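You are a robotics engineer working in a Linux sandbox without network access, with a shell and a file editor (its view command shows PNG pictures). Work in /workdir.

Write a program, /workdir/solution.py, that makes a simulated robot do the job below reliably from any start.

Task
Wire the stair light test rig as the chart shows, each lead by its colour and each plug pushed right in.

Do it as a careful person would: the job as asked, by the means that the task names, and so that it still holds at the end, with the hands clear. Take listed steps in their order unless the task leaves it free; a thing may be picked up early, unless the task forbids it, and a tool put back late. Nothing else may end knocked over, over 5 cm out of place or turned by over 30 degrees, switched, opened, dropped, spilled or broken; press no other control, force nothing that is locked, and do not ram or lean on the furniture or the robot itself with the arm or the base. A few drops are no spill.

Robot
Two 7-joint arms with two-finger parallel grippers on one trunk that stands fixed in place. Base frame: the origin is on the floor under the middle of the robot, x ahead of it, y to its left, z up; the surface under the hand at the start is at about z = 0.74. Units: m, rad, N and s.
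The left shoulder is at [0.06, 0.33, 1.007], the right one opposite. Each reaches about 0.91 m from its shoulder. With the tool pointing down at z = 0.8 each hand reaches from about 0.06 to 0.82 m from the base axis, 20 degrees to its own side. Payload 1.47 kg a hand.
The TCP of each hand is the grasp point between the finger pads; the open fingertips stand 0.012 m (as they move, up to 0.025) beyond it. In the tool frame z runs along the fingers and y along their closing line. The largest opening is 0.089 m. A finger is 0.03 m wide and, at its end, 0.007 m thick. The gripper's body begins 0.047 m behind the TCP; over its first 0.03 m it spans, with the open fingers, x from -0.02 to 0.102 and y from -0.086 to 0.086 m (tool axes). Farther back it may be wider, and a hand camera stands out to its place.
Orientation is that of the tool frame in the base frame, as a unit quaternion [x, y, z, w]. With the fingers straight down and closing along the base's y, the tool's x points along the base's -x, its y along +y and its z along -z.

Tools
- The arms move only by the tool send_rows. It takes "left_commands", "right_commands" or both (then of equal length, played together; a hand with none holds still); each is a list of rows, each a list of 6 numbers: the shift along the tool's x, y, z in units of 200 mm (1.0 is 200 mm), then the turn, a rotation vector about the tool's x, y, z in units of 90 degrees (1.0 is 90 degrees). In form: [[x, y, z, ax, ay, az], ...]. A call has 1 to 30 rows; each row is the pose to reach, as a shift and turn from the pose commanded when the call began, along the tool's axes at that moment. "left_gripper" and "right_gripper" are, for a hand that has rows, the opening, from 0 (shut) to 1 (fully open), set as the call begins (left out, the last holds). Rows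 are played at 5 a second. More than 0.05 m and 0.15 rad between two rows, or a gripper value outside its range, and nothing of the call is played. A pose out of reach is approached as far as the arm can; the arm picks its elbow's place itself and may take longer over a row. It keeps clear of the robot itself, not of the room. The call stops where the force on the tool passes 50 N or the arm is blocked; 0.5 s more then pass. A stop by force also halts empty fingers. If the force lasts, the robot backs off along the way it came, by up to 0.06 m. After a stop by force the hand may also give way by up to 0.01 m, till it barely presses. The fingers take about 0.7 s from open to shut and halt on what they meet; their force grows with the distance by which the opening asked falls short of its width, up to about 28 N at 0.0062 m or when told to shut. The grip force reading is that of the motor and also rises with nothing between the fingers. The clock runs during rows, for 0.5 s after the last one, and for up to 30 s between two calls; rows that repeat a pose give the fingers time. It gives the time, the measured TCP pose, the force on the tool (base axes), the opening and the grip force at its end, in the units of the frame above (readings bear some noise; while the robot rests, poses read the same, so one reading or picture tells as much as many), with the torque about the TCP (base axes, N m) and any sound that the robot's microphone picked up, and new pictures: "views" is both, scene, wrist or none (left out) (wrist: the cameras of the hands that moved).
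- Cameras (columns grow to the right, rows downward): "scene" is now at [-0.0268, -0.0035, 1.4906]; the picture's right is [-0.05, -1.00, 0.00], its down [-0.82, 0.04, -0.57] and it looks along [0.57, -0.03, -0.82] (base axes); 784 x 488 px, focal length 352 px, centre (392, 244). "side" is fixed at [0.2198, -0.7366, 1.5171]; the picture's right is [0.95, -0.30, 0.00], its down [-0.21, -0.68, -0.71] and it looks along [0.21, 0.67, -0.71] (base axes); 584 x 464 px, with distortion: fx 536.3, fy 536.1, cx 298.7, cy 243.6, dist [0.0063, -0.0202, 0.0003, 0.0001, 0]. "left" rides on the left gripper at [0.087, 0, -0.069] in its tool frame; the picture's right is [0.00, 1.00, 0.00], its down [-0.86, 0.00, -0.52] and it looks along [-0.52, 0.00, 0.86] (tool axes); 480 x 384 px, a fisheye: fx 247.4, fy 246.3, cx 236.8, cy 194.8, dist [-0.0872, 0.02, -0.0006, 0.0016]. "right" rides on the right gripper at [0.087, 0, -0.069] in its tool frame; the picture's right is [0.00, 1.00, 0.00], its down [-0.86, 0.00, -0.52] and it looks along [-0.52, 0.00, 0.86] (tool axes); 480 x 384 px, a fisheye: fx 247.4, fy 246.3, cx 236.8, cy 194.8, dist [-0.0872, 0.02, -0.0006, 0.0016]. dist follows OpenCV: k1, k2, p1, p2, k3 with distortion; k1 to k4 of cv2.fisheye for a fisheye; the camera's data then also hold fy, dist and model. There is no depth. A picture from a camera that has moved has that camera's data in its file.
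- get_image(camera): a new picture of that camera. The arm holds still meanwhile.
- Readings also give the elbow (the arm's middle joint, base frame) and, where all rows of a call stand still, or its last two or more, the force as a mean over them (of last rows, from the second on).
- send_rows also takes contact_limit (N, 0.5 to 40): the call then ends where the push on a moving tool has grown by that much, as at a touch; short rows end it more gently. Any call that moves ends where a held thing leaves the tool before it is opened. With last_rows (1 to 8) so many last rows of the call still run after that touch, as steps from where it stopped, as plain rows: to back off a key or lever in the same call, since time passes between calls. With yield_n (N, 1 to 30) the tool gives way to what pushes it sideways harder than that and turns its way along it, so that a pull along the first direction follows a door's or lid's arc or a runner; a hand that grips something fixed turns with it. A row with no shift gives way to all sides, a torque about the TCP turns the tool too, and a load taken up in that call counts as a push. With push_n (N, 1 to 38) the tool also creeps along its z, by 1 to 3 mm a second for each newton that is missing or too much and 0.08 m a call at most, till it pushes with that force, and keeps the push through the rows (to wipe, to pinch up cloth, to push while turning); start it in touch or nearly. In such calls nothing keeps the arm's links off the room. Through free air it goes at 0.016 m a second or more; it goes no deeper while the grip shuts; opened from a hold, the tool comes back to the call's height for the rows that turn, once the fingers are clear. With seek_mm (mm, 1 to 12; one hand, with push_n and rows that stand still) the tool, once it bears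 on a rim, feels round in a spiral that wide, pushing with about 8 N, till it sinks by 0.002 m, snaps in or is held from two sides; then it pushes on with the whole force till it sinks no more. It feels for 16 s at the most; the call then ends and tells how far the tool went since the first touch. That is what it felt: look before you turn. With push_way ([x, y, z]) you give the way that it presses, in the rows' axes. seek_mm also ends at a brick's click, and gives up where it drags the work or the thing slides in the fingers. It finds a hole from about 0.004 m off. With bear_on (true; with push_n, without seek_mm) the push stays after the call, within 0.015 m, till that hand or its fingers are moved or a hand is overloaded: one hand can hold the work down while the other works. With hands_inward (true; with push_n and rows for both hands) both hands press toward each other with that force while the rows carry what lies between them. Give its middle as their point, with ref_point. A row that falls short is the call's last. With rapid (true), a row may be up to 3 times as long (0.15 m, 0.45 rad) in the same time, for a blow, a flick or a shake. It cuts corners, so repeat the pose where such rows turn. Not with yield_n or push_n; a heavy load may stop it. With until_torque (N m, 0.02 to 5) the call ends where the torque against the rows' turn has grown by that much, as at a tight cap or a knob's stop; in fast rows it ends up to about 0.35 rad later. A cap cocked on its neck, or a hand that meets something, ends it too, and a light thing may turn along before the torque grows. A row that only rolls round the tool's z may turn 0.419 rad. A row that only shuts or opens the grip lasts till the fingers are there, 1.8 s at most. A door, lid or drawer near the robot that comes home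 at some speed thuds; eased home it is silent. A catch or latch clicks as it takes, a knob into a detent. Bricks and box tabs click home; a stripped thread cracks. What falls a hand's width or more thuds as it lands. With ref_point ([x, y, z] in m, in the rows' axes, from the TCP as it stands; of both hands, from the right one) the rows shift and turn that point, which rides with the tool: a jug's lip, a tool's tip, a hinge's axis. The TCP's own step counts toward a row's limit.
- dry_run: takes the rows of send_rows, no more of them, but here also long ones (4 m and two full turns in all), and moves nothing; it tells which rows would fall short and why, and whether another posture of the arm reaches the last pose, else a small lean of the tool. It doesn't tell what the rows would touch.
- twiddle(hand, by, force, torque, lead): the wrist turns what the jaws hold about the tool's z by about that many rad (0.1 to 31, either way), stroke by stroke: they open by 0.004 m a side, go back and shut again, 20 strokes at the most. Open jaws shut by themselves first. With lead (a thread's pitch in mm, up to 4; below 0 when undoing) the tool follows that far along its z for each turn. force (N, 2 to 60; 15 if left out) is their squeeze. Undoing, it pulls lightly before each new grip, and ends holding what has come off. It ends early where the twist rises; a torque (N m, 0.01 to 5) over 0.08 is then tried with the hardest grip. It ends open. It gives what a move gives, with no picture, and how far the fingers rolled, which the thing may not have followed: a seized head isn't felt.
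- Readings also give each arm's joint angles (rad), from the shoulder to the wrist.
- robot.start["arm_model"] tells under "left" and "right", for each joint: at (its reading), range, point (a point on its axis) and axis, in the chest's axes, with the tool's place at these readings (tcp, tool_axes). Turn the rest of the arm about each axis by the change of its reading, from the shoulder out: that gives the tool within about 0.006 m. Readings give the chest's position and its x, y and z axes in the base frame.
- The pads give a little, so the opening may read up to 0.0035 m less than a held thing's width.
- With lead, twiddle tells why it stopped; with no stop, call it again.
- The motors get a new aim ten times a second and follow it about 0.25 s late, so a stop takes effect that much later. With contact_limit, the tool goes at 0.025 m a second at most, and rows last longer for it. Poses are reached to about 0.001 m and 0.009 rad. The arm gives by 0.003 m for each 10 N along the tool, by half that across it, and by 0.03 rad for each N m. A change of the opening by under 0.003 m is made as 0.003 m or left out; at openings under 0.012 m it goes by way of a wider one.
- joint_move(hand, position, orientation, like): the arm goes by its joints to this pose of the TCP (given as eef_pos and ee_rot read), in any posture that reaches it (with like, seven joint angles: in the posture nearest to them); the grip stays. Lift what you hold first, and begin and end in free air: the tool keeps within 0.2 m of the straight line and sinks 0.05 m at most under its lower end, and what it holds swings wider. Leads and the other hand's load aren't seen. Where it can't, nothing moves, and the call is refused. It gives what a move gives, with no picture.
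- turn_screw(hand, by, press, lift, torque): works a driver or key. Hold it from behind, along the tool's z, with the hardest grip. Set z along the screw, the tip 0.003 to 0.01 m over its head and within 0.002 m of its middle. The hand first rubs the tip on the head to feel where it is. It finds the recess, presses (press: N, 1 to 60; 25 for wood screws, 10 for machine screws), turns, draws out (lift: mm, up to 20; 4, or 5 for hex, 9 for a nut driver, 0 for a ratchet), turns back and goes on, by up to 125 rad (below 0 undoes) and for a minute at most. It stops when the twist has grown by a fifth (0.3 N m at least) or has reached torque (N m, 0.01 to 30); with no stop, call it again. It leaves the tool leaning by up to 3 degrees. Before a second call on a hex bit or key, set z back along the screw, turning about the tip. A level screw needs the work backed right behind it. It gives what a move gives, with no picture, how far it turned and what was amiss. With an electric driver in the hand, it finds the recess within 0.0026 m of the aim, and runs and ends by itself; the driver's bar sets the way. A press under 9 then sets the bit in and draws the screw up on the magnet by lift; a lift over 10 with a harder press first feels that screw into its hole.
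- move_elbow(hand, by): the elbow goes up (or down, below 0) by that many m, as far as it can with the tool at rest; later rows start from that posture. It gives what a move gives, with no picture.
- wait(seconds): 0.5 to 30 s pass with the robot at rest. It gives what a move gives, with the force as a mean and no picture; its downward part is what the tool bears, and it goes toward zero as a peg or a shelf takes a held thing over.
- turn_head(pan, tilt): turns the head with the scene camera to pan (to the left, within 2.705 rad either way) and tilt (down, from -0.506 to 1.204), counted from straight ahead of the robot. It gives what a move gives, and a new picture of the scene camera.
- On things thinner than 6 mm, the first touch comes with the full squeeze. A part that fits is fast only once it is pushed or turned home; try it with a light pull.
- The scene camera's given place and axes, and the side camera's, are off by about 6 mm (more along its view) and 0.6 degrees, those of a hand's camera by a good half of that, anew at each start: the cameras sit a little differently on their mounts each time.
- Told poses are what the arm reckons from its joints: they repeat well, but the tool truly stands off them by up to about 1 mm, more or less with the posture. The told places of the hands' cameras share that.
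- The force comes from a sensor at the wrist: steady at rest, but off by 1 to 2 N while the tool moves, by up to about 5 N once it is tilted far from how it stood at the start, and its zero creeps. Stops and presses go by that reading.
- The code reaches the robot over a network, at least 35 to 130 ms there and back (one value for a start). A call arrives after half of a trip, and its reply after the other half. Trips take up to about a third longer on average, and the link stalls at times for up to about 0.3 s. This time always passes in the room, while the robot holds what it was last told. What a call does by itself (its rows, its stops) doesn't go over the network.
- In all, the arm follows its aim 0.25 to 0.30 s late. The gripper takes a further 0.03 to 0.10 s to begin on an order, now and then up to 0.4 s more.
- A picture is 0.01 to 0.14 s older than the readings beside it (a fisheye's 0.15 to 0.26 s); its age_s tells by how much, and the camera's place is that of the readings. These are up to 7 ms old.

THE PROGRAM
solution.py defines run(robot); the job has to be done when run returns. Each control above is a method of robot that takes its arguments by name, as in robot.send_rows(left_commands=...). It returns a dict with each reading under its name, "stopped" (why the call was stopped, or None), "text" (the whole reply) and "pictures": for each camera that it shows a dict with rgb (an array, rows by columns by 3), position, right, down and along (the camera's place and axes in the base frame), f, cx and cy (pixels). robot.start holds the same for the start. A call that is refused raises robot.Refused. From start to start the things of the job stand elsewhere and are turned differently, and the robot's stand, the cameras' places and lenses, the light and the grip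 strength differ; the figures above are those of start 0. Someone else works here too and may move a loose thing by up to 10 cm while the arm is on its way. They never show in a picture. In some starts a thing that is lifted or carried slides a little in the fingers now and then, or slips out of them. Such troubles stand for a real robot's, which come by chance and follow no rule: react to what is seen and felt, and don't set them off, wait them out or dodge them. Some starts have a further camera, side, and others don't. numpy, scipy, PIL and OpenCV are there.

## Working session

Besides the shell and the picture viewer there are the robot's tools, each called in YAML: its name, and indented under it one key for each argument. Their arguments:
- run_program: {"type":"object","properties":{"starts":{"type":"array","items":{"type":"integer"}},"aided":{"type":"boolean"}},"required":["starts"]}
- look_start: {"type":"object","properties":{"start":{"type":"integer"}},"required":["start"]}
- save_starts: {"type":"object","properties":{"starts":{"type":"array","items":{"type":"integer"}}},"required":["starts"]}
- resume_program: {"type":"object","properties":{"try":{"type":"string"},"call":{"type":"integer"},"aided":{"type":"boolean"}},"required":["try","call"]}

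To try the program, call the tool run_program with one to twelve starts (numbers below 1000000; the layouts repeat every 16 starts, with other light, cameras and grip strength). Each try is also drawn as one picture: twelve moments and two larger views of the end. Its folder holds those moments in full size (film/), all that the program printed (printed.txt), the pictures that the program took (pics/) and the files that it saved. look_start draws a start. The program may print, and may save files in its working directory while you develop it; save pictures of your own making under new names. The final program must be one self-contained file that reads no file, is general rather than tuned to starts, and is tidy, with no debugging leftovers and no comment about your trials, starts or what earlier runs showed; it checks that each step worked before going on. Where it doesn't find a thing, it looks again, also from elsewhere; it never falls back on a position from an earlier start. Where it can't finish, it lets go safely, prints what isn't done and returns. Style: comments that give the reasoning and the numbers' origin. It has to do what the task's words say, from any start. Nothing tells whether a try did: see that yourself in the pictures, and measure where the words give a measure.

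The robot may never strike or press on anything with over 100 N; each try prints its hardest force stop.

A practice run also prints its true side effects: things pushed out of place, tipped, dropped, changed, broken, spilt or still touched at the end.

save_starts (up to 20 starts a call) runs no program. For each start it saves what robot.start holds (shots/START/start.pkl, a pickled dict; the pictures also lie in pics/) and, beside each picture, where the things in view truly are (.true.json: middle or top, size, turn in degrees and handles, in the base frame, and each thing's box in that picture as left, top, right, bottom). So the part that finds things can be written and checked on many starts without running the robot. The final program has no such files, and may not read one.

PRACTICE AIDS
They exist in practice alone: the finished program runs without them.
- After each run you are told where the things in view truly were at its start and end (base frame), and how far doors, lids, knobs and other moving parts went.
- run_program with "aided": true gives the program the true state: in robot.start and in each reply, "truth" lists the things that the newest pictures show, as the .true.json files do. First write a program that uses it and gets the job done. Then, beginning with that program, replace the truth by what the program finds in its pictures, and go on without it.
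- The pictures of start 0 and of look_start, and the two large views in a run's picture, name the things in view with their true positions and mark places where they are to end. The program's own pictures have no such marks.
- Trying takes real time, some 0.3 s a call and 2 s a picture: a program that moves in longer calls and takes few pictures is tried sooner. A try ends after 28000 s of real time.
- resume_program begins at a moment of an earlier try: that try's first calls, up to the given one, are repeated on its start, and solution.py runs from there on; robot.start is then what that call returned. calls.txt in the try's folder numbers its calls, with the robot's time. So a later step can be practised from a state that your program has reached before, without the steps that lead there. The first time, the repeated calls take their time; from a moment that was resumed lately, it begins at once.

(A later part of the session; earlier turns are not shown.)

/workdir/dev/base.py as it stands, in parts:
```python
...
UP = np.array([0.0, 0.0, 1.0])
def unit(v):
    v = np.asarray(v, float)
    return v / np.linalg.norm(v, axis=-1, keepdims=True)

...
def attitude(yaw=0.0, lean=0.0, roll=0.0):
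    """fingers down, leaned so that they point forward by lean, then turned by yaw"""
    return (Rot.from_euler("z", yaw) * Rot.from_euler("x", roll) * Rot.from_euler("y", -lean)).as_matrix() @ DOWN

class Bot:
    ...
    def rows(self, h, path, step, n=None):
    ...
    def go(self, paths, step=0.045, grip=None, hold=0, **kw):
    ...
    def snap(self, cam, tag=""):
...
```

View /workdir/v/a.png

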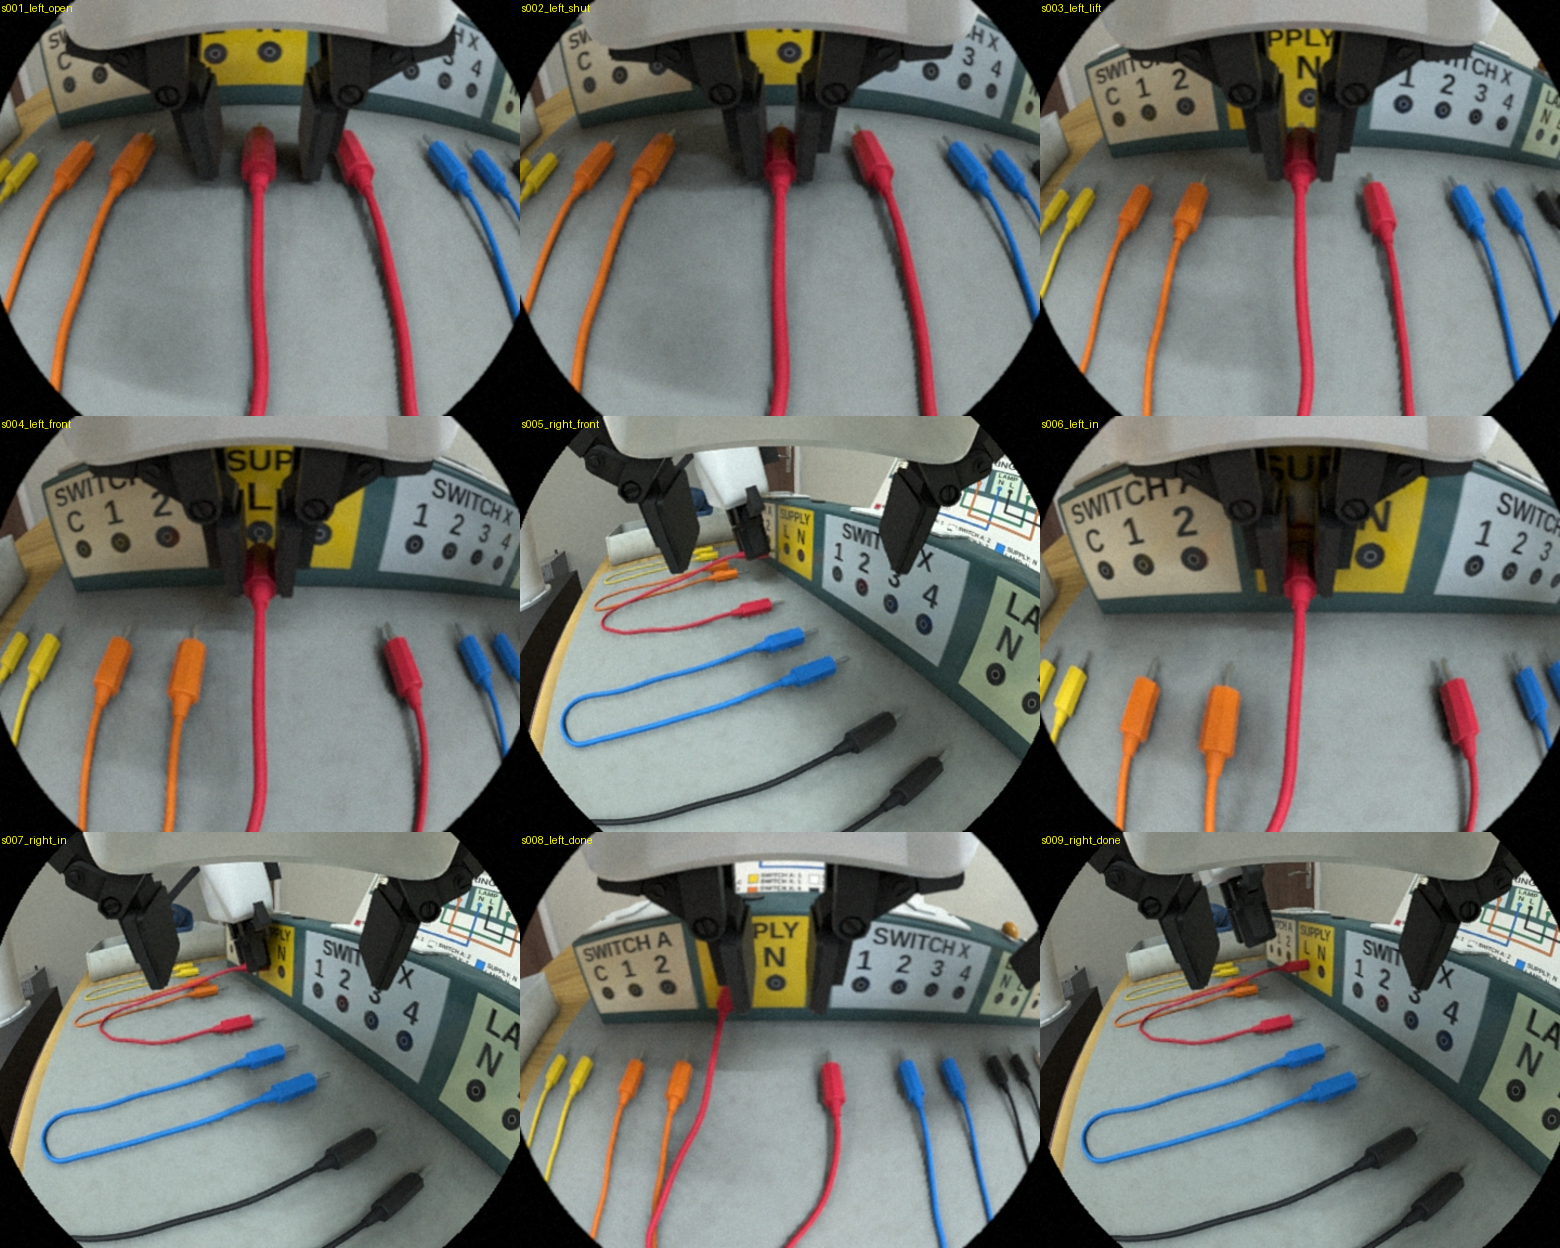

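```bash
cd /workdir/dev && which gcc cc g++ clang; cat > e3.py <<'E'

def true_rig(robot):
    T = robot.start["truth"]
    P = {c: np.mean([t["centre"] for t in T if t["name"] == c + " plug"], 0) for c in ("yellow", "green", "blue")}
    left = unit(P["yellow"] - P["green"]); fwd = np.cross(left, UP)
    o = (P["yellow"] + P["green"] + P["blue"]) / 3 + 0.071 * fwd; o[2] = 0.748
    return o, fwd, left, np.arctan2(fwd[1], fwd[0])

def run(robot):
    b = Bot(robot)
    o, fwd, left, yaw = true_rig(robot)
    S = {"left": 1, "right": -1}
    def at(v, u, h): return o - v * fwd + u * left + h * UP
    b.go({h: [([0.40, s * 0.45, 1.03], attitude(0, 0.26))] for h, s in S.items()}, grip={"left": 1, "right": 1})
    b.snap("scene", "clear")
    for v, u, hh, y, l, r in [(0.12, 0.20, 0.20, 0, 0.05, 0), (0.11, 0.26, 0.13, -0.6, 0.3, 0), (0.10, 0.17, 0.11, 0.5, 0.15, 0), (0.08, 0.15, 0.11, 0, 0.5, -0.4), (0.08, 0.194, 0.10, 0, 0.26, 0)]:
        b.go({h: [(at(v, s * u, hh), attitude(yaw + s * y, l, s * r))] for h, s in S.items()}, hold=1, grip={h: 0.33 if u == 0.194 else 1 for h in S})
        for h in S: b.snap(h, "cal")
    b.go({h: [(at(0.08, s * 0.13, 0.10), attitude(yaw, 0.26))] for h, s in S.items()}, hold=1)
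    for h in S: b.snap(h, "hov")
    b.go({"left": [(at(0.12, 0.3, 0.2), attitude(yaw, 0.26))], "right": [(at(0.08, -0.13, 0.2), attitude(yaw, 0.26)), (at(-0.06, 0, 0.36), attitude(yaw, 0.7))]}, hold=1, grip={"right": 1})
    b.snap("right", "chart")
    print(robot.dry_run(left_commands=b.rows("left", [([0.7, -0.3, 0.9], attitude(0, 0.26))], 1, n=3)))
    print(robot.dry_run(left_commands=b.rows("left", [(b.cmd["left"][0], attitude(-2, 0.26))], 1, n=3)))
    print(robot.dry_run(left_commands=b.rows("left", [(b.cmd["left"][0], attitude(0.5, 0.26))], 1, n=3)))
E
cat base.py e3.py > ../solution.py
```

```text
which: no gcc in (/usr/local/sbin:/usr/local/bin:/usr/sbin:/usr/bin:/sbin:/bin)
which: no cc in (/usr/local/sbin:/usr/local/bin:/usr/sbin:/usr/bin:/sbin:/bin)
which: no g++ in (/usr/local/sbin:/usr/local/bin:/usr/sbin:/usr/bin:/sbin:/bin)
which: no clang in (/usr/local/sbin:/usr/local/bin:/usr/sbin:/usr/bin:/sbin:/bin)
```

run_program:
  starts: [1,2,3,4,5,6,7,8,11,12,13,15]
  aided: true

```text
start 1: the program ran to its end; ended at 21 s after 25 calls; force stops 0; side effects: none; picture: runs/004_start1/film.png
truly, at the start (base frame, m): red lead middle [0.525, 0.03, 0.751]; red plug middle [0.643, 0.051, 0.755], turned 89.0 degrees; red plug middle [0.643, 0.007, 0.755], turned 89.0 degrees; yellow lead middle [0.528, 0.246, 0.751]; yellow plug middle [0.646, 0.267, 0.755], turned 89.0 degrees; yellow plug middle [0.645, 0.223, 0.755], turned 89.0 degrees; white lead middle [0.52, -0.294, 0.751]; white plug middle [0.639, -0.273, 0.755], turned 89.0 degrees; white plug middle [0.638, -0.317, 0.755], turned 89.0 degrees; blue lead middle [0.523, -0.078, 0.751]; blue plug middle [0.642, -0.057, 0.755], turned 89.0 degrees; blue plug middle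 [0.641, -0.101, 0.755], turned 89.0 degrees; green lead middle [0.519, -0.402, 0.751]; green plug middle [0.638, -0.381, 0.755], turned 89.0 degrees; green plug middle [0.637, -0.425, 0.755], turned 89.0 degrees; orange lead middle [0.526, 0.138, 0.751]
truly, at the end (base frame, m): red lead middle [0.525, 0.03, 0.751]; red plug middle [0.643, 0.051, 0.755], turned 89.0 degrees; red plug middle [0.643, 0.007, 0.755], turned 89.0 degrees; yellow lead middle [0.528, 0.246, 0.751]; yellow plug middle [0.646, 0.267, 0.755], turned 89.0 degrees; yellow plug middle [0.645, 0.223, 0.755], turned 89.0 degrees; white lead middle [0.52, -0.294, 0.751]; white plug middle [0.639, -0.273, 0.755], turned 89.0 degrees; white plug middle [0.638, -0.317, 0.755], turned 89.0 degrees; blue lead middle [0.523, -0.078, 0.751]; blue plug middle [0.642, -0.057, 0.755], turned 89.0 degrees; blue plug middle [0.641, -0.101, 0.755], turned 89.0 degrees; green lead middle [0.519, -0.402, 0.751]; green plug middle [0.638, -0.381, 0.755], turned 89.0 degrees; green plug middle [0.637, -0.425, 0.755], turned 89.0 degrees; orange lead middle [0.526, 0.138, 0.751]
lead', 'centre': [0.525, 0.03, 0.751], 'corners': [[0.449, 0.043, 0.75], [0.449, 0.013, 0.75], [0.616, 0.007, 0.755], [0.616, 0.051, 0.755]], 'top_z': 0.755}, {'name': 'red plug', 'centre': [0.643, 0.051, 0.755], 'size': [0.014, 0.014, 0.058], 'yaw': 89.0, 'tilt': 90, 'foot_top_z': [0.748, 0.762]}, {'name': 'red plug', 'centre': [0.643, 0.007, 0.755], 'size': [0.014, 0.014, 0.058], 'yaw': 89.0, 'tilt': 90, 'foot_top_z': [0.748, 0.762]}, {'name': 'yellow lead', 'centre': [0.528, 0.246, 0.751], 'corners': [[0.455, 0.262, 0.75], [0.452, 0.229, 0.75], [0.618, 0.223, 0.755], [0.619, 0.267, 0.755]], 'top_z': 0.755}, {'name': 'yellow plug', 'centre':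 [0.646, 0.267, 0.755], 'size': [0.014, 0.014, 0.058], 'yaw': 89.0, 'tilt': 90, 'foot_top_z': [0.748, 0.762]}, {'name': 'yellow plug', 'centre': [0.645, 0.223, 0.755], 'size': [0.014, 0.014, 0.058], 'yaw': 89.0, 'tilt': 90, 'foot_top_z': [0.748, 0.762]}, {'name': 'white lead', 'centre': [0.52, -0.294, 0.751], 'corners': [[0.446, -0.276, 0.75], [0.44, -0.307, 0.75], [0.611, -0.317, 0.755], [0.612, -0.273, 0.755]], 'top_z': 0.755}, {'name': 'white plug', 'centre': [0.639, -0.273, 0.755], 'size': [0.014, 0.014, 0.058], 'yaw': 89.0, 'tilt': 90, 'foot_top_z': [0.748, 0.762]}, {'name': 'white plug', 'centre': [0.638, -0.317, 0.755], 'size': [0.014, 0.014, 0.058], 'yaw': 89.0, 'tilt': 90, 'foot_top_z': [0.748, 0.762]}, {'name': 'blue lead', 'centre': [0.523, -0.078, 0.751], 'corners': [[0.448, -0.059, 0.75], [0.447, -0.095, 0.75], [0.614, -0.101, 0.755], [0.615, -0.057, 0.755]], 'top_z': 0.755}, {'name': 'blue plug', 'centre': [0.642, -0.057, 0.755], 'size': [0.014, 0.014, 0.058], 'yaw': 89.0, 'tilt': 90, 'foot_top_z': [0.748, 0.762]}, {'name': 'blue plug', 'centre': [0.641, -0.101, 0.755], 'size': [0.014, 0.014, 0.058], 'yaw': 89.0, 'tilt': 90, 'foot_top_z': [0.748, 0.762]}, {'name': 'green lead', 'centre': [0.519, -0.402, 0.751], 'corners': [[0.444, -0.384, 0.75], [0.439, -0.415, 0.75], [0.61, -0.425, 0.755], [0.611, -0.381, 0.755]], 'top_z': 0.755}, {'name': 'green plug', 'centre': [0.638, -0.381, 0.755], 'size': [0.014, 0.014, 0.058], 'yaw': 89.0, 'tilt': 90, 'foot_top_z': [0.748, 0.762]}, {'name': 'green plug', 'centre': [0.637, -0.425, 0.755], 'size': [0.014, 0.014, 0.058], 'yaw': 89.0, 'tilt': 90, 'foot_top_z': [0.748, 0.762]}, {'name': 'orange lead', 'centre': [0.526, 0.138, 0.751], 'corners': [[0.453, 0.154, 0.75], [0.45, 0.121, 0.75], [0.617, 0.115, 0.755], [0.618, 0.159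, 0.755]], 'top_z': 0.755}], 'pictures': {}}

start 2: the program ran to its end; ended at 20 s after 25 calls; force stops 0; side effects: none; picture: runs/004_start2/film.png
truly, at the start (base frame, m): red lead middle [0.521, -0.011, 0.751]; red plug middle [0.639, 0.011, 0.755], turned 90.0 degrees; red plug middle [0.639, -0.033, 0.755], turned 90.0 degrees; yellow lead middle [0.523, 0.206, 0.751]; yellow plug middle [0.641, 0.227, 0.755], turned 90.0 degrees; yellow plug middle [0.641, 0.183, 0.755], turned 90.0 degrees; white lead middle [0.518, -0.334, 0.751]; white plug middle [0.637, -0.313, 0.755], turned 90.0 degrees; white plug middle [0.637, -0.357, 0.755], turned 90.0 degrees; blue lead middle [0.52, -0.118, 0.751]; blue plug middle [0.639, -0.097, 0.755], turned 90.0 degrees; blue plug middle [0.638, -0.141, 0.755], turned 90.0 degrees; green lead middle [0.518, -0.442, 0.751]; green plug middle [0.636, -0.421, 0.755], turned 90.0 degrees; green plug middle [0.636, -0.465, 0.755], turned 90.0 degrees; orange lead middle [0.522, 0.098, 0.751]
truly, at the end (base frame, m): red lead middle [0.521, -0.011, 0.751]; red plug middle [0.639, 0.011, 0.755], turned 90.0 degrees; red plug middle [0.639, -0.033, 0.755], turned 90.0 degrees; yellow lead middle [0.523, 0.206, 0.751]; yellow plug middle [0.641, 0.227, 0.755], turned 90.0 degrees; yellow plug middle [0.641, 0.183, 0.755], turned 90.0 degrees; white lead middle [0.518, -0.334, 0.751]; white plug middle [0.637, -0.313, 0.755], turned 90.0 degrees; white plug middle [0.637, -0.357, 0.755], turned 90.0 degrees; blue lead middle [0.52, -0.118, 0.751]; blue plug middle [0.639, -0.097, 0.755], turned 90.0 degrees; blue plug middle [0.638, -0.141, 0.755], turned 90.0 degrees; green lead middle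 [0.518, -0.442, 0.751]; green plug middle [0.636, -0.421, 0.755], turned 90.0 degrees; green plug middle [0.636, -0.465, 0.755], turned 90.0 degrees; orange lead middle [0.522, 0.098, 0.751]
ad', 'centre': [0.521, -0.011, 0.751], 'corners': [[0.446, 0.002, 0.75], [0.445, -0.028, 0.75], [0.612, -0.033, 0.755], [0.612, 0.011, 0.755]], 'top_z': 0.755}, {'name': 'red plug', 'centre': [0.639, 0.011, 0.755], 'size': [0.014, 0.014, 0.058], 'yaw': 90.0, 'tilt': 90, 'foot_top_z': [0.748, 0.762]}, {'name': 'red plug', 'centre': [0.639, -0.033, 0.755], 'size': [0.014, 0.014, 0.058], 'yaw': 90.0, 'tilt': 90, 'foot_top_z': [0.748, 0.762]}, {'name': 'yellow lead', 'centre': [0.523, 0.206, 0.751], 'corners': [[0.45, 0.221, 0.75], [0.447, 0.188, 0.75], [0.614, 0.183, 0.755], [0.614, 0.227, 0.755]], 'top_z': 0.755}, {'name': 'yellow plug', 'centre': [0.641, 0.227, 0.755], 'size': [0.014, 0.014, 0.058], 'yaw': 90.0, 'tilt': 90, 'foot_top_z': [0.748, 0.762]}, {'name': 'yellow plug', 'centre': [0.641, 0.183, 0.755], 'size': [0.014, 0.014, 0.058], 'yaw': 90.0, 'tilt': 90, 'foot_top_z': [0.748, 0.762]}, {'name': 'white lead', 'centre': [0.518, -0.334, 0.751], 'corners': [[0.444, -0.317, 0.75], [0.439, -0.348, 0.75], [0.61, -0.357, 0.755], [0.61, -0.313, 0.755]], 'top_z': 0.755}, {'name': 'white plug', 'centre': [0.637, -0.313, 0.755], 'size': [0.014, 0.014, 0.058], 'yaw': 90.0, 'tilt': 90, 'foot_top_z': [0.748, 0.762]}, {'name': 'white plug', 'centre': [0.637, -0.357, 0.755], 'size': [0.014, 0.014, 0.058], 'yaw': 90.0, 'tilt': 90, 'foot_top_z': [0.748, 0.762]}, {'name': 'blue lead', 'centre': [0.52, -0.118, 0.751], 'corners': [[0.445, -0.1, 0.75], [0.444, -0.136, 0.75], [0.611, -0.141, 0.755], [0.612, -0.097, 0.755]], 'top_z': 0.755}, {'name': 'blue plug', 'centre': [0.639, -0.097, 0.755], 'size':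 [0.014, 0.014, 0.058], 'yaw': 90.0, 'tilt': 90, 'foot_top_z': [0.748, 0.762]}, {'name': 'blue plug', 'centre': [0.638, -0.141, 0.755], 'size': [0.014, 0.014, 0.058], 'yaw': 90.0, 'tilt': 90, 'foot_top_z': [0.748, 0.762]}, {'name': 'green lead', 'centre': [0.518, -0.442, 0.751], 'corners': [[0.443, -0.425, 0.75], [0.438, -0.456, 0.75], [0.609, -0.465, 0.755], [0.609, -0.421, 0.755]], 'top_z': 0.755}, {'name': 'green plug', 'centre': [0.636, -0.421, 0.755], 'size': [0.014, 0.014, 0.058], 'yaw': 90.0, 'tilt': 90, 'foot_top_z': [0.748, 0.762]}, {'name': 'green plug', 'centre': [0.636, -0.465, 0.755], 'size': [0.014, 0.014, 0.058], 'yaw': 90.0, 'tilt': 90, 'foot_top_z': [0.748, 0.762]}, {'name': 'orange lead', 'centre': [0.522, 0.098, 0.751], 'corners': [[0.449, 0.113, 0.75], [0.446, 0.08, 0.75], [0.613, 0.075, 0.755], [0.613, 0.119, 0.755]], 'top_z': 0.755}], 'pictures': {}}

start 3: the program ran to its end; ended at 19 s after 25 calls; force stops 0; side effects: none; picture: runs/004_start3/film.png
truly, at the start (base frame, m): red lead middle [0.534, 0.133, 0.751]; red plug middle [0.652, 0.155, 0.755], turned 89.0 degrees; red plug middle [0.652, 0.111, 0.755], turned 89.0 degrees; yellow lead middle [0.536, 0.349, 0.751]; yellow plug middle [0.654, 0.371, 0.755], turned 89.0 degrees; yellow plug middle [0.654, 0.327, 0.755], turned 89.0 degrees; white lead middle [0.53, -0.19, 0.751]; white plug middle [0.649, -0.169, 0.755], turned 89.0 degrees; white plug middle [0.649, -0.213, 0.755], turned 89.0 degrees; blue lead middle [0.532, 0.026, 0.751]; blue plug middle [0.651, 0.047, 0.755], turned 89.0 degrees; blue plug middle [0.651, 0.003, 0.755], turned 89.0 degrees; green lead middle [0.529, -0.298, 0.751]; green plug middle [0.648, -0.277, 0.755], turned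 89.0 degrees; green plug middle [0.648, -0.321, 0.755], turned 89.0 degrees; orange lead middle [0.535, 0.241, 0.751]
truly, at the end (base frame, m): red lead middle [0.534, 0.133, 0.751]; red plug middle [0.652, 0.155, 0.755], turned 89.0 degrees; red plug middle [0.652, 0.111, 0.755], turned 89.0 degrees; yellow lead middle [0.536, 0.349, 0.751]; yellow plug middle [0.654, 0.371, 0.755], turned 89.0 degrees; yellow plug middle [0.654, 0.327, 0.755], turned 89.0 degrees; white lead middle [0.53, -0.19, 0.751]; white plug middle [0.649, -0.169, 0.755], turned 89.0 degrees; white plug middle [0.649, -0.213, 0.755], turned 89.0 degrees; blue lead middle [0.532, 0.026, 0.751]; blue plug middle [0.651, 0.047, 0.755], turned 89.0 degrees; blue plug middle [0.651, 0.003, 0.755], turned 89.0 degrees; green lead middle [0.529, -0.298, 0.751]; green plug middle [0.648, -0.277, 0.755], turned 89.0 degrees; green plug middle [0.648, -0.321, 0.755], turned 89.0 degrees; orange lead middle [0.535, 0.241, 0.751]
 'red lead', 'centre': [0.534, 0.133, 0.751], 'corners': [[0.458, 0.146, 0.75], [0.458, 0.117, 0.75], [0.625, 0.111, 0.755], [0.625, 0.155, 0.755]], 'top_z': 0.755}, {'name': 'red plug', 'centre': [0.652, 0.155, 0.755], 'size': [0.014, 0.014, 0.058], 'yaw': 89.0, 'tilt': 90, 'foot_top_z': [0.748, 0.762]}, {'name': 'red plug', 'centre': [0.652, 0.111, 0.755], 'size': [0.014, 0.014, 0.058], 'yaw': 89.0, 'tilt': 90, 'foot_top_z': [0.748, 0.762]}, {'name': 'yellow lead', 'centre': [0.536, 0.349, 0.751], 'corners': [[0.463, 0.365, 0.75], [0.46, 0.332, 0.75], [0.627, 0.327, 0.755], [0.627, 0.371, 0.755]], 'top_z': 0.755}, {'name': 'yellow plug', 'centre': [0.654, 0.371, 0.755], 'size': [0.014, 0.014, 0.058], 'yaw': 89.0, 'tilt': 90, 'foot_top_z': [0.748, 0.762]}, {'name': 'yellow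 plug', 'centre': [0.654, 0.327, 0.755], 'size': [0.014, 0.014, 0.058], 'yaw': 89.0, 'tilt': 90, 'foot_top_z': [0.748, 0.762]}, {'name': 'white lead', 'centre': [0.53, -0.19, 0.751], 'corners': [[0.456, -0.173, 0.75], [0.451, -0.204, 0.75], [0.622, -0.213, 0.755], [0.622, -0.169, 0.755]], 'top_z': 0.755}, {'name': 'white plug', 'centre': [0.649, -0.169, 0.755], 'size': [0.014, 0.014, 0.058], 'yaw': 89.0, 'tilt': 90, 'foot_top_z': [0.748, 0.762]}, {'name': 'white plug', 'centre': [0.649, -0.213, 0.755], 'size': [0.014, 0.014, 0.058], 'yaw': 89.0, 'tilt': 90, 'foot_top_z': [0.748, 0.762]}, {'name': 'blue lead', 'centre': [0.532, 0.026, 0.751], 'corners': [[0.457, 0.044, 0.75], [0.456, 0.008, 0.75], [0.624, 0.003, 0.755], [0.624, 0.047, 0.755]], 'top_z': 0.755}, {'name': 'blue plug', 'centre': [0.651, 0.047, 0.755], 'size': [0.014, 0.014, 0.058], 'yaw': 89.0, 'tilt': 90, 'foot_top_z': [0.748, 0.762]}, {'name': 'blue plug', 'centre': [0.651, 0.003, 0.755], 'size': [0.014, 0.014, 0.058], 'yaw': 89.0, 'tilt': 90, 'foot_top_z': [0.748, 0.762]}, {'name': 'green lead', 'centre': [0.529, -0.298, 0.751], 'corners': [[0.455, -0.281, 0.75], [0.45, -0.312, 0.75], [0.621, -0.321, 0.755], [0.621, -0.277, 0.755]], 'top_z': 0.755}, {'name': 'green plug', 'centre': [0.648, -0.277, 0.755], 'size': [0.014, 0.014, 0.058], 'yaw': 89.0, 'tilt': 90, 'foot_top_z': [0.748, 0.762]}, {'name': 'green plug', 'centre': [0.648, -0.321, 0.755], 'size': [0.014, 0.014, 0.058], 'yaw': 89.0, 'tilt': 90, 'foot_top_z': [0.748, 0.762]}, {'name': 'orange lead', 'centre': [0.535, 0.241, 0.751], 'corners': [[0.462, 0.257, 0.75], [0.459, 0.224, 0.75], [0.626, 0.219, 0.755], [0.626, 0.263, 0.755]], 'top_z': 0.755}], 'pictures': {}}

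start 4: the program ran to its end; ended at 19 s after 25 calls; force stops 0; side effects: none; picture: runs/004_start4/film.png
truly, at the start (base frame, m): red lead middle [0.476, 0.028, 0.751]; red plug middle [0.594, 0.05, 0.755], turned 90.0 degrees; red plug middle [0.594, 0.006, 0.755], turned 90.0 degrees; yellow lead middle [0.476, 0.244, 0.751]; yellow plug middle [0.594, 0.266, 0.755], turned 90.0 degrees; yellow plug middle [0.594, 0.222, 0.755], turned 90.0 degrees; white lead middle [0.475, -0.296, 0.751]; white plug middle [0.594, -0.274, 0.755], turned 90.0 degrees; white plug middle [0.594, -0.318, 0.755], turned 90.0 degrees; blue lead middle [0.475, -0.08, 0.751]; blue plug middle [0.594, -0.058, 0.755], turned 90.0 degrees; blue plug middle [0.594, -0.102, 0.755], turned 90.0 degrees; green lead middle [0.475, -0.404, 0.751]; green plug middle [0.594, -0.382, 0.755], turned 90.0 degrees; green plug middle [0.594, -0.426, 0.755], turned 90.0 degrees; orange lead middle [0.476, 0.136, 0.751]
truly, at the end (base frame, m): red lead middle [0.476, 0.028, 0.751]; red plug middle [0.594, 0.05, 0.755], turned 90.0 degrees; red plug middle [0.594, 0.006, 0.755], turned 90.0 degrees; yellow lead middle [0.476, 0.244, 0.751]; yellow plug middle [0.594, 0.266, 0.755], turned 90.0 degrees; yellow plug middle [0.594, 0.222, 0.755], turned 90.0 degrees; white lead middle [0.475, -0.296, 0.751]; white plug middle [0.594, -0.274, 0.755], turned 90.0 degrees; white plug middle [0.594, -0.318, 0.755], turned 90.0 degrees; blue lead middle [0.475, -0.08, 0.751]; blue plug middle [0.594, -0.058, 0.755], turned 90.0 degrees; blue plug middle [0.594, -0.102, 0.755], turned 90.0 degrees; green lead middle [0.475, -0.404, 0.751]; green plug middle [0.594,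 -0.382, 0.755], turned 90.0 degrees; green plug middle [0.594, -0.426, 0.755], turned 90.0 degrees; orange lead middle [0.476, 0.136, 0.751]
ame': 'red lead', 'centre': [0.476, 0.028, 0.751], 'corners': [[0.4, 0.04, 0.75], [0.4, 0.01, 0.75], [0.567, 0.006, 0.755], [0.567, 0.05, 0.755]], 'top_z': 0.755}, {'name': 'red plug', 'centre': [0.594, 0.05, 0.755], 'size': [0.014, 0.014, 0.058], 'yaw': 90.0, 'tilt': 90, 'foot_top_z': [0.748, 0.762]}, {'name': 'red plug', 'centre': [0.594, 0.006, 0.755], 'size': [0.014, 0.014, 0.058], 'yaw': 90.0, 'tilt': 90, 'foot_top_z': [0.748, 0.762]}, {'name': 'yellow lead', 'centre': [0.476, 0.244, 0.751], 'corners': [[0.403, 0.259, 0.75], [0.4, 0.226, 0.75], [0.567, 0.222, 0.755], [0.567, 0.266, 0.755]], 'top_z': 0.755}, {'name': 'yellow plug', 'centre': [0.594, 0.266, 0.755], 'size': [0.014, 0.014, 0.058], 'yaw': 90.0, 'tilt': 90, 'foot_top_z': [0.748, 0.762]}, {'name': 'yellow plug', 'centre': [0.594, 0.222, 0.755], 'size': [0.014, 0.014, 0.058], 'yaw': 90.0, 'tilt': 90, 'foot_top_z': [0.748, 0.762]}, {'name': 'white lead', 'centre': [0.475, -0.296, 0.751], 'corners': [[0.401, -0.279, 0.75], [0.396, -0.31, 0.75], [0.567, -0.318, 0.755], [0.567, -0.274, 0.755]], 'top_z': 0.755}, {'name': 'white plug', 'centre': [0.594, -0.274, 0.755], 'size': [0.014, 0.014, 0.058], 'yaw': 90.0, 'tilt': 90, 'foot_top_z': [0.748, 0.762]}, {'name': 'white plug', 'centre': [0.594, -0.318, 0.755], 'size': [0.014, 0.014, 0.058], 'yaw': 90.0, 'tilt': 90, 'foot_top_z': [0.748, 0.762]}, {'name': 'blue lead', 'centre': [0.475, -0.08, 0.751], 'corners': [[0.4, -0.062, 0.75], [0.399, -0.098, 0.75], [0.567, -0.102, 0.755], [0.567, -0.058, 0.755]], 'top_z': 0.755}, {'name': 'blue plug', 'centre': [0.594, -0.058, 0.755], 'size': [0.014, 0.014, 0.058], 'yaw': 90.0, 'tilt':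 90, 'foot_top_z': [0.748, 0.762]}, {'name': 'blue plug', 'centre': [0.594, -0.102, 0.755], 'size': [0.014, 0.014, 0.058], 'yaw': 90.0, 'tilt': 90, 'foot_top_z': [0.748, 0.762]}, {'name': 'green lead', 'centre': [0.475, -0.404, 0.751], 'corners': [[0.401, -0.387, 0.75], [0.396, -0.418, 0.75], [0.567, -0.426, 0.755], [0.567, -0.382, 0.755]], 'top_z': 0.755}, {'name': 'green plug', 'centre': [0.594, -0.382, 0.755], 'size': [0.014, 0.014, 0.058], 'yaw': 90.0, 'tilt': 90, 'foot_top_z': [0.748, 0.762]}, {'name': 'green plug', 'centre': [0.594, -0.426, 0.755], 'size': [0.014, 0.014, 0.058], 'yaw': 90.0, 'tilt': 90, 'foot_top_z': [0.748, 0.762]}, {'name': 'orange lead', 'centre': [0.476, 0.136, 0.751], 'corners': [[0.403, 0.151, 0.75], [0.4, 0.118, 0.75], [0.567, 0.114, 0.755], [0.567, 0.158, 0.755]], 'top_z': 0.755}], 'pictures': {}}

start 5: the program ran to its end; ended at 22 s after 25 calls; force stops 0; side effects: none; picture: runs/004_start5/film.png
truly, at the start (base frame, m): red lead middle [0.52, 0.032, 0.751]; red plug middle [0.639, 0.055, 0.755], turned 90.0 degrees; red plug middle [0.639, 0.011, 0.755], turned 90.0 degrees; yellow lead middle [0.52, 0.248, 0.751]; yellow plug middle [0.638, 0.271, 0.755], turned 90.0 degrees; yellow plug middle [0.638, 0.227, 0.755], turned 90.0 degrees; white lead middle [0.521, -0.292, 0.751]; white plug middle [0.64, -0.269, 0.755], turned 90.0 degrees; white plug middle [0.64, -0.313, 0.755], turned 90.0 degrees; blue lead middle [0.52, -0.076, 0.751]; blue plug middle [0.639, -0.053, 0.755], turned 90.0 degrees; blue plug middle [0.639, -0.097, 0.755], turned 90.0 degrees; green lead middle [0.522, -0.4, 0.751]; green plug middle [0.64, -0.377, 0.755], turned 90.0 degrees; green plug middle [0.64, -0.421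, 0.755], turned 90.0 degrees; orange lead middle [0.52, 0.14, 0.751]
truly, at the end (base frame, m): red lead middle [0.52, 0.032, 0.751]; red plug middle [0.639, 0.055, 0.755], turned 90.0 degrees; red plug middle [0.639, 0.011, 0.755], turned 90.0 degrees; yellow lead middle [0.52, 0.248, 0.751]; yellow plug middle [0.638, 0.271, 0.755], turned 90.0 degrees; yellow plug middle [0.638, 0.227, 0.755], turned 90.0 degrees; white lead middle [0.521, -0.292, 0.751]; white plug middle [0.64, -0.269, 0.755], turned 90.0 degrees; white plug middle [0.64, -0.313, 0.755], turned 90.0 degrees; blue lead middle [0.52, -0.076, 0.751]; blue plug middle [0.639, -0.053, 0.755], turned 90.0 degrees; blue plug middle [0.639, -0.097, 0.755], turned 90.0 degrees; green lead middle [0.522, -0.4, 0.751]; green plug middle [0.64, -0.377, 0.755], turned 90.0 degrees; green plug middle [0.64, -0.421, 0.755], turned 90.0 degrees; orange lead middle [0.52, 0.14, 0.751]
: 'red lead', 'centre': [0.52, 0.032, 0.751], 'corners': [[0.445, 0.044, 0.75], [0.445, 0.014, 0.75], [0.612, 0.011, 0.755], [0.612, 0.055, 0.755]], 'top_z': 0.755}, {'name': 'red plug', 'centre': [0.639, 0.055, 0.755], 'size': [0.014, 0.014, 0.058], 'yaw': 90.0, 'tilt': 90, 'foot_top_z': [0.748, 0.762]}, {'name': 'red plug', 'centre': [0.639, 0.011, 0.755], 'size': [0.014, 0.014, 0.058], 'yaw': 90.0, 'tilt': 90, 'foot_top_z': [0.748, 0.762]}, {'name': 'yellow lead', 'centre': [0.52, 0.248, 0.751], 'corners': [[0.447, 0.263, 0.75], [0.444, 0.23, 0.75], [0.611, 0.227, 0.755], [0.611, 0.271, 0.755]], 'top_z': 0.755}, {'name': 'yellow plug', 'centre': [0.638, 0.271, 0.755], 'size': [0.014, 0.014, 0.058], 'yaw': 90.0, 'tilt': 90, 'foot_top_z': [0.748, 0.762]}, {'name': 'yellow plug', 'centre': [0.638, 0.227, 0.755], 'size': [0.014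, 0.014, 0.058], 'yaw': 90.0, 'tilt': 90, 'foot_top_z': [0.748, 0.762]}, {'name': 'white lead', 'centre': [0.521, -0.292, 0.751], 'corners': [[0.446, -0.275, 0.75], [0.442, -0.307, 0.75], [0.613, -0.313, 0.755], [0.613, -0.269, 0.755]], 'top_z': 0.755}, {'name': 'white plug', 'centre': [0.64, -0.269, 0.755], 'size': [0.014, 0.014, 0.058], 'yaw': 90.0, 'tilt': 90, 'foot_top_z': [0.748, 0.762]}, {'name': 'white plug', 'centre': [0.64, -0.313, 0.755], 'size': [0.014, 0.014, 0.058], 'yaw': 90.0, 'tilt': 90, 'foot_top_z': [0.748, 0.762]}, {'name': 'blue lead', 'centre': [0.52, -0.076, 0.751], 'corners': [[0.445, -0.058, 0.75], [0.444, -0.094, 0.75], [0.612, -0.097, 0.755], [0.612, -0.053, 0.755]], 'top_z': 0.755}, {'name': 'blue plug', 'centre': [0.639, -0.053, 0.755], 'size': [0.014, 0.014, 0.058], 'yaw': 90.0, 'tilt': 90, 'foot_top_z': [0.748, 0.762]}, {'name': 'blue plug', 'centre': [0.639, -0.097, 0.755], 'size': [0.014, 0.014, 0.058], 'yaw': 90.0, 'tilt': 90, 'foot_top_z': [0.748, 0.762]}, {'name': 'green lead', 'centre': [0.522, -0.4, 0.751], 'corners': [[0.447, -0.383, 0.75], [0.442, -0.415, 0.75], [0.613, -0.421, 0.755], [0.613, -0.377, 0.755]], 'top_z': 0.755}, {'name': 'green plug', 'centre': [0.64, -0.377, 0.755], 'size': [0.014, 0.014, 0.058], 'yaw': 90.0, 'tilt': 90, 'foot_top_z': [0.748, 0.762]}, {'name': 'green plug', 'centre': [0.64, -0.421, 0.755], 'size': [0.014, 0.014, 0.058], 'yaw': 90.0, 'tilt': 90, 'foot_top_z': [0.748, 0.762]}, {'name': 'orange lead', 'centre': [0.52, 0.14, 0.751], 'corners': [[0.447, 0.155, 0.75], [0.444, 0.122, 0.75], [0.611, 0.119, 0.755], [0.611, 0.163, 0.755]], 'top_z': 0.755}], 'pictures': {}}

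start 6: the program ran to its end; ended at 18 s after 25 calls; force stops 0; side effects: none; picture: runs/004_start6/film.png
truly, at the start (base frame, m): red lead middle [0.526, -0.022, 0.751]; red plug middle [0.644, 0.0, 0.755], turned 90.0 degrees; red plug middle [0.644, -0.044, 0.755], turned 90.0 degrees; yellow lead middle [0.526, 0.194, 0.751]; yellow plug middle [0.644, 0.216, 0.755], turned 90.0 degrees; yellow plug middle [0.644, 0.172, 0.755], turned 90.0 degrees; white lead middle [0.525, -0.346, 0.751]; white plug middle [0.644, -0.324, 0.755], turned 90.0 degrees; white plug middle [0.644, -0.368, 0.755], turned 90.0 degrees; blue lead middle [0.525, -0.13, 0.751]; blue plug middle [0.644, -0.108, 0.755], turned 90.0 degrees; blue plug middle [0.644, -0.152, 0.755], turned 90.0 degrees; green lead middle [0.526, -0.454, 0.751]; green plug middle [0.644, -0.432, 0.755], turned 90.0 degrees; green plug middle [0.644, -0.476, 0.755], turned 90.0 degrees; orange lead middle [0.526, 0.086, 0.751]
truly, at the end (base frame, m): red lead middle [0.526, -0.022, 0.751]; red plug middle [0.644, 0.0, 0.755], turned 90.0 degrees; red plug middle [0.644, -0.044, 0.755], turned 90.0 degrees; yellow lead middle [0.526, 0.194, 0.751]; yellow plug middle [0.644, 0.216, 0.755], turned 90.0 degrees; yellow plug middle [0.644, 0.172, 0.755], turned 90.0 degrees; white lead middle [0.525, -0.346, 0.751]; white plug middle [0.644, -0.324, 0.755], turned 90.0 degrees; white plug middle [0.644, -0.368, 0.755], turned 90.0 degrees; blue lead middle [0.525, -0.13, 0.751]; blue plug middle [0.644, -0.108, 0.755], turned 90.0 degrees; blue plug middle [0.644, -0.152, 0.755], turned 90.0 degrees; green lead middle [0.526, -0.454, 0.751]; green plug middle [0.644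, -0.432, 0.755], turned 90.0 degrees; green plug middle [0.644, -0.476, 0.755], turned 90.0 degrees; orange lead middle [0.526, 0.086, 0.751]
ed lead', 'centre': [0.526, -0.022, 0.751], 'corners': [[0.45, -0.01, 0.75], [0.45, -0.04, 0.75], [0.617, -0.044, 0.755], [0.617, 0.0, 0.755]], 'top_z': 0.755}, {'name': 'red plug', 'centre': [0.644, 0.0, 0.755], 'size': [0.014, 0.014, 0.058], 'yaw': 90.0, 'tilt': 90, 'foot_top_z': [0.748, 0.762]}, {'name': 'red plug', 'centre': [0.644, -0.044, 0.755], 'size': [0.014, 0.014, 0.058], 'yaw': 90.0, 'tilt': 90, 'foot_top_z': [0.748, 0.762]}, {'name': 'yellow lead', 'centre': [0.526, 0.194, 0.751], 'corners': [[0.453, 0.209, 0.75], [0.45, 0.176, 0.75], [0.617, 0.172, 0.755], [0.617, 0.216, 0.755]], 'top_z': 0.755}, {'name': 'yellow plug', 'centre': [0.644, 0.216, 0.755], 'size': [0.014, 0.014, 0.058], 'yaw': 90.0, 'tilt': 90, 'foot_top_z': [0.748, 0.762]}, {'name': 'yellow plug', 'centre': [0.644, 0.172, 0.755], 'size': [0.014, 0.014, 0.058], 'yaw': 90.0, 'tilt': 90, 'foot_top_z': [0.748, 0.762]}, {'name': 'white lead', 'centre': [0.525, -0.346, 0.751], 'corners': [[0.451, -0.329, 0.75], [0.446, -0.36, 0.75], [0.617, -0.368, 0.755], [0.617, -0.324, 0.755]], 'top_z': 0.755}, {'name': 'white plug', 'centre': [0.644, -0.324, 0.755], 'size': [0.014, 0.014, 0.058], 'yaw': 90.0, 'tilt': 90, 'foot_top_z': [0.748, 0.762]}, {'name': 'white plug', 'centre': [0.644, -0.368, 0.755], 'size': [0.014, 0.014, 0.058], 'yaw': 90.0, 'tilt': 90, 'foot_top_z': [0.748, 0.762]}, {'name': 'blue lead', 'centre': [0.525, -0.13, 0.751], 'corners': [[0.45, -0.112, 0.75], [0.449, -0.148, 0.75], [0.617, -0.152, 0.755], [0.617, -0.108, 0.755]], 'top_z': 0.755}, {'name': 'blue plug', 'centre': [0.644, -0.108, 0.755], 'size': [0.014, 0.014, 0.058], 'yaw': 90.0, 'tilt':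 90, 'foot_top_z': [0.748, 0.762]}, {'name': 'blue plug', 'centre': [0.644, -0.152, 0.755], 'size': [0.014, 0.014, 0.058], 'yaw': 90.0, 'tilt': 90, 'foot_top_z': [0.748, 0.762]}, {'name': 'green lead', 'centre': [0.526, -0.454, 0.751], 'corners': [[0.451, -0.437, 0.75], [0.446, -0.468, 0.75], [0.617, -0.476, 0.755], [0.617, -0.432, 0.755]], 'top_z': 0.755}, {'name': 'green plug', 'centre': [0.644, -0.432, 0.755], 'size': [0.014, 0.014, 0.058], 'yaw': 90.0, 'tilt': 90, 'foot_top_z': [0.748, 0.762]}, {'name': 'green plug', 'centre': [0.644, -0.476, 0.755], 'size': [0.014, 0.014, 0.058], 'yaw': 90.0, 'tilt': 90, 'foot_top_z': [0.748, 0.762]}, {'name': 'orange lead', 'centre': [0.526, 0.086, 0.751], 'corners': [[0.453, 0.101, 0.75], [0.45, 0.068, 0.75], [0.617, 0.064, 0.755], [0.617, 0.108, 0.755]], 'top_z': 0.755}], 'pictures': {}}

start 7: the program ran to its end; ended at 19 s after 25 calls; force stops 0; side effects: none; picture: runs/004_start7/film.png
truly, at the start (base frame, m): red lead middle [0.381, 0.03, 0.751]; red plug middle [0.5, 0.052, 0.755], turned 90.0 degrees; red plug middle [0.5, 0.008, 0.755], turned 90.0 degrees; yellow lead middle [0.381, 0.246, 0.751]; yellow plug middle [0.499, 0.268, 0.755], turned 90.0 degrees; yellow plug middle [0.499, 0.224, 0.755], turned 90.0 degrees; white lead middle [0.382, -0.294, 0.751]; white plug middle [0.501, -0.272, 0.755], turned 90.0 degrees; white plug middle [0.501, -0.316, 0.755], turned 90.0 degrees; blue lead middle [0.382, -0.078, 0.751]; blue plug middle [0.5, -0.056, 0.755], turned 90.0 degrees; blue plug middle [0.5, -0.1, 0.755], turned 90.0 degrees; green lead middle [0.383, -0.402, 0.751]; green plug middle [0.501, -0.38, 0.755], turned 90.0 degrees; green plug middle [0.502, -0.424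, 0.755], turned 90.0 degrees; orange lead middle [0.381, 0.138, 0.751]
truly, at the end (base frame, m): red lead middle [0.381, 0.03, 0.751]; red plug middle [0.5, 0.052, 0.755], turned 90.0 degrees; red plug middle [0.5, 0.008, 0.755], turned 90.0 degrees; yellow lead middle [0.381, 0.246, 0.751]; yellow plug middle [0.499, 0.268, 0.755], turned 90.0 degrees; yellow plug middle [0.499, 0.224, 0.755], turned 90.0 degrees; white lead middle [0.382, -0.294, 0.751]; white plug middle [0.501, -0.272, 0.755], turned 90.0 degrees; white plug middle [0.501, -0.316, 0.755], turned 90.0 degrees; blue lead middle [0.382, -0.078, 0.751]; blue plug middle [0.5, -0.056, 0.755], turned 90.0 degrees; blue plug middle [0.5, -0.1, 0.755], turned 90.0 degrees; green lead middle [0.383, -0.402, 0.751]; green plug middle [0.501, -0.38, 0.755], turned 90.0 degrees; green plug middle [0.502, -0.424, 0.755], turned 90.0 degrees; orange lead middle [0.381, 0.138, 0.751]
'name': 'red lead', 'centre': [0.381, 0.03, 0.751], 'corners': [[0.306, 0.041, 0.75], [0.306, 0.012, 0.75], [0.473, 0.008, 0.755], [0.473, 0.052, 0.755]], 'top_z': 0.755}, {'name': 'red plug', 'centre': [0.5, 0.052, 0.755], 'size': [0.014, 0.014, 0.058], 'yaw': 90.0, 'tilt': 90, 'foot_top_z': [0.748, 0.762]}, {'name': 'red plug', 'centre': [0.5, 0.008, 0.755], 'size': [0.014, 0.014, 0.058], 'yaw': 90.0, 'tilt': 90, 'foot_top_z': [0.748, 0.762]}, {'name': 'yellow lead', 'centre': [0.381, 0.246, 0.751], 'corners': [[0.308, 0.26, 0.75], [0.305, 0.228, 0.75], [0.472, 0.224, 0.755], [0.472, 0.268, 0.755]], 'top_z': 0.755}, {'name': 'yellow plug', 'centre': [0.499, 0.268, 0.755], 'size': [0.014, 0.014, 0.058], 'yaw': 90.0, 'tilt': 90, 'foot_top_z': [0.748, 0.762]}, {'name': 'yellow plug', 'centre': [0.499, 0.224, 0.755], 'size': [0.014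, 0.014, 0.058], 'yaw': 90.0, 'tilt': 90, 'foot_top_z': [0.748, 0.762]}, {'name': 'white lead', 'centre': [0.382, -0.294, 0.751], 'corners': [[0.308, -0.277, 0.75], [0.303, -0.309, 0.75], [0.474, -0.316, 0.755], [0.474, -0.272, 0.755]], 'top_z': 0.755}, {'name': 'white plug', 'centre': [0.501, -0.272, 0.755], 'size': [0.014, 0.014, 0.058], 'yaw': 90.0, 'tilt': 90, 'foot_top_z': [0.748, 0.762]}, {'name': 'white plug', 'centre': [0.501, -0.316, 0.755], 'size': [0.014, 0.014, 0.058], 'yaw': 90.0, 'tilt': 90, 'foot_top_z': [0.748, 0.762]}, {'name': 'blue lead', 'centre': [0.382, -0.078, 0.751], 'corners': [[0.306, -0.061, 0.75], [0.306, -0.097, 0.75], [0.473, -0.1, 0.755], [0.473, -0.056, 0.755]], 'top_z': 0.755}, {'name': 'blue plug', 'centre': [0.5, -0.056, 0.755], 'size': [0.014, 0.014, 0.058], 'yaw': 90.0, 'tilt': 90, 'foot_top_z': [0.748, 0.762]}, {'name': 'blue plug', 'centre': [0.5, -0.1, 0.755], 'size': [0.014, 0.014, 0.058], 'yaw': 90.0, 'tilt': 90, 'foot_top_z': [0.748, 0.762]}, {'name': 'green lead', 'centre': [0.383, -0.402, 0.751], 'corners': [[0.308, -0.385, 0.75], [0.303, -0.417, 0.75], [0.475, -0.424, 0.755], [0.474, -0.38, 0.755]], 'top_z': 0.755}, {'name': 'green plug', 'centre': [0.501, -0.38, 0.755], 'size': [0.014, 0.014, 0.058], 'yaw': 90.0, 'tilt': 90, 'foot_top_z': [0.748, 0.762]}, {'name': 'green plug', 'centre': [0.502, -0.424, 0.755], 'size': [0.014, 0.014, 0.058], 'yaw': 90.0, 'tilt': 90, 'foot_top_z': [0.748, 0.762]}, {'name': 'orange lead', 'centre': [0.381, 0.138, 0.751], 'corners': [[0.308, 0.152, 0.75], [0.305, 0.12, 0.75], [0.472, 0.116, 0.755], [0.472, 0.16, 0.755]], 'top_z': 0.755}], 'pictures': {}}

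start 8: the program ran to its end; ended at 21 s after 25 calls; force stops 0; side effects: none; picture: runs/004_start8/film.png
truly, at the start (base frame, m): red lead middle [0.473, 0.09, 0.751]; red plug middle [0.592, 0.11, 0.755], turned 89.0 degrees; red plug middle [0.591, 0.066, 0.755], turned 89.0 degrees; yellow lead middle [0.476, 0.306, 0.751]; yellow plug middle [0.594, 0.326, 0.755], turned 89.0 degrees; yellow plug middle [0.594, 0.282, 0.755], turned 89.0 degrees; white lead middle [0.469, -0.234, 0.751]; white plug middle [0.588, -0.214, 0.755], turned 89.0 degrees; white plug middle [0.587, -0.258, 0.755], turned 89.0 degrees; blue lead middle [0.471, -0.018, 0.751]; blue plug middle [0.59, 0.002, 0.755], turned 89.0 degrees; blue plug middle [0.59, -0.042, 0.755], turned 89.0 degrees; green lead middle [0.467, -0.342, 0.751]; green plug middle [0.586, -0.322, 0.755], turned 89.0 degrees; green plug middle [0.586, -0.366, 0.755], turned 89.0 degrees; orange lead middle [0.474, 0.198, 0.751]
truly, at the end (base frame, m): red lead middle [0.473, 0.09, 0.751]; red plug middle [0.592, 0.11, 0.755], turned 89.0 degrees; red plug middle [0.591, 0.066, 0.755], turned 89.0 degrees; yellow lead middle [0.476, 0.306, 0.751]; yellow plug middle [0.594, 0.326, 0.755], turned 89.0 degrees; yellow plug middle [0.594, 0.282, 0.755], turned 89.0 degrees; white lead middle [0.469, -0.234, 0.751]; white plug middle [0.588, -0.214, 0.755], turned 89.0 degrees; white plug middle [0.587, -0.258, 0.755], turned 89.0 degrees; blue lead middle [0.471, -0.018, 0.751]; blue plug middle [0.59, 0.002, 0.755], turned 89.0 degrees; blue plug middle [0.59, -0.042, 0.755], turned 89.0 degrees; green lead middle [0.467, -0.342, 0.751]; green plug middle [0.586, -0.322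, 0.755], turned 89.0 degrees; green plug middle [0.586, -0.366, 0.755], turned 89.0 degrees; orange lead middle [0.474, 0.198, 0.751]
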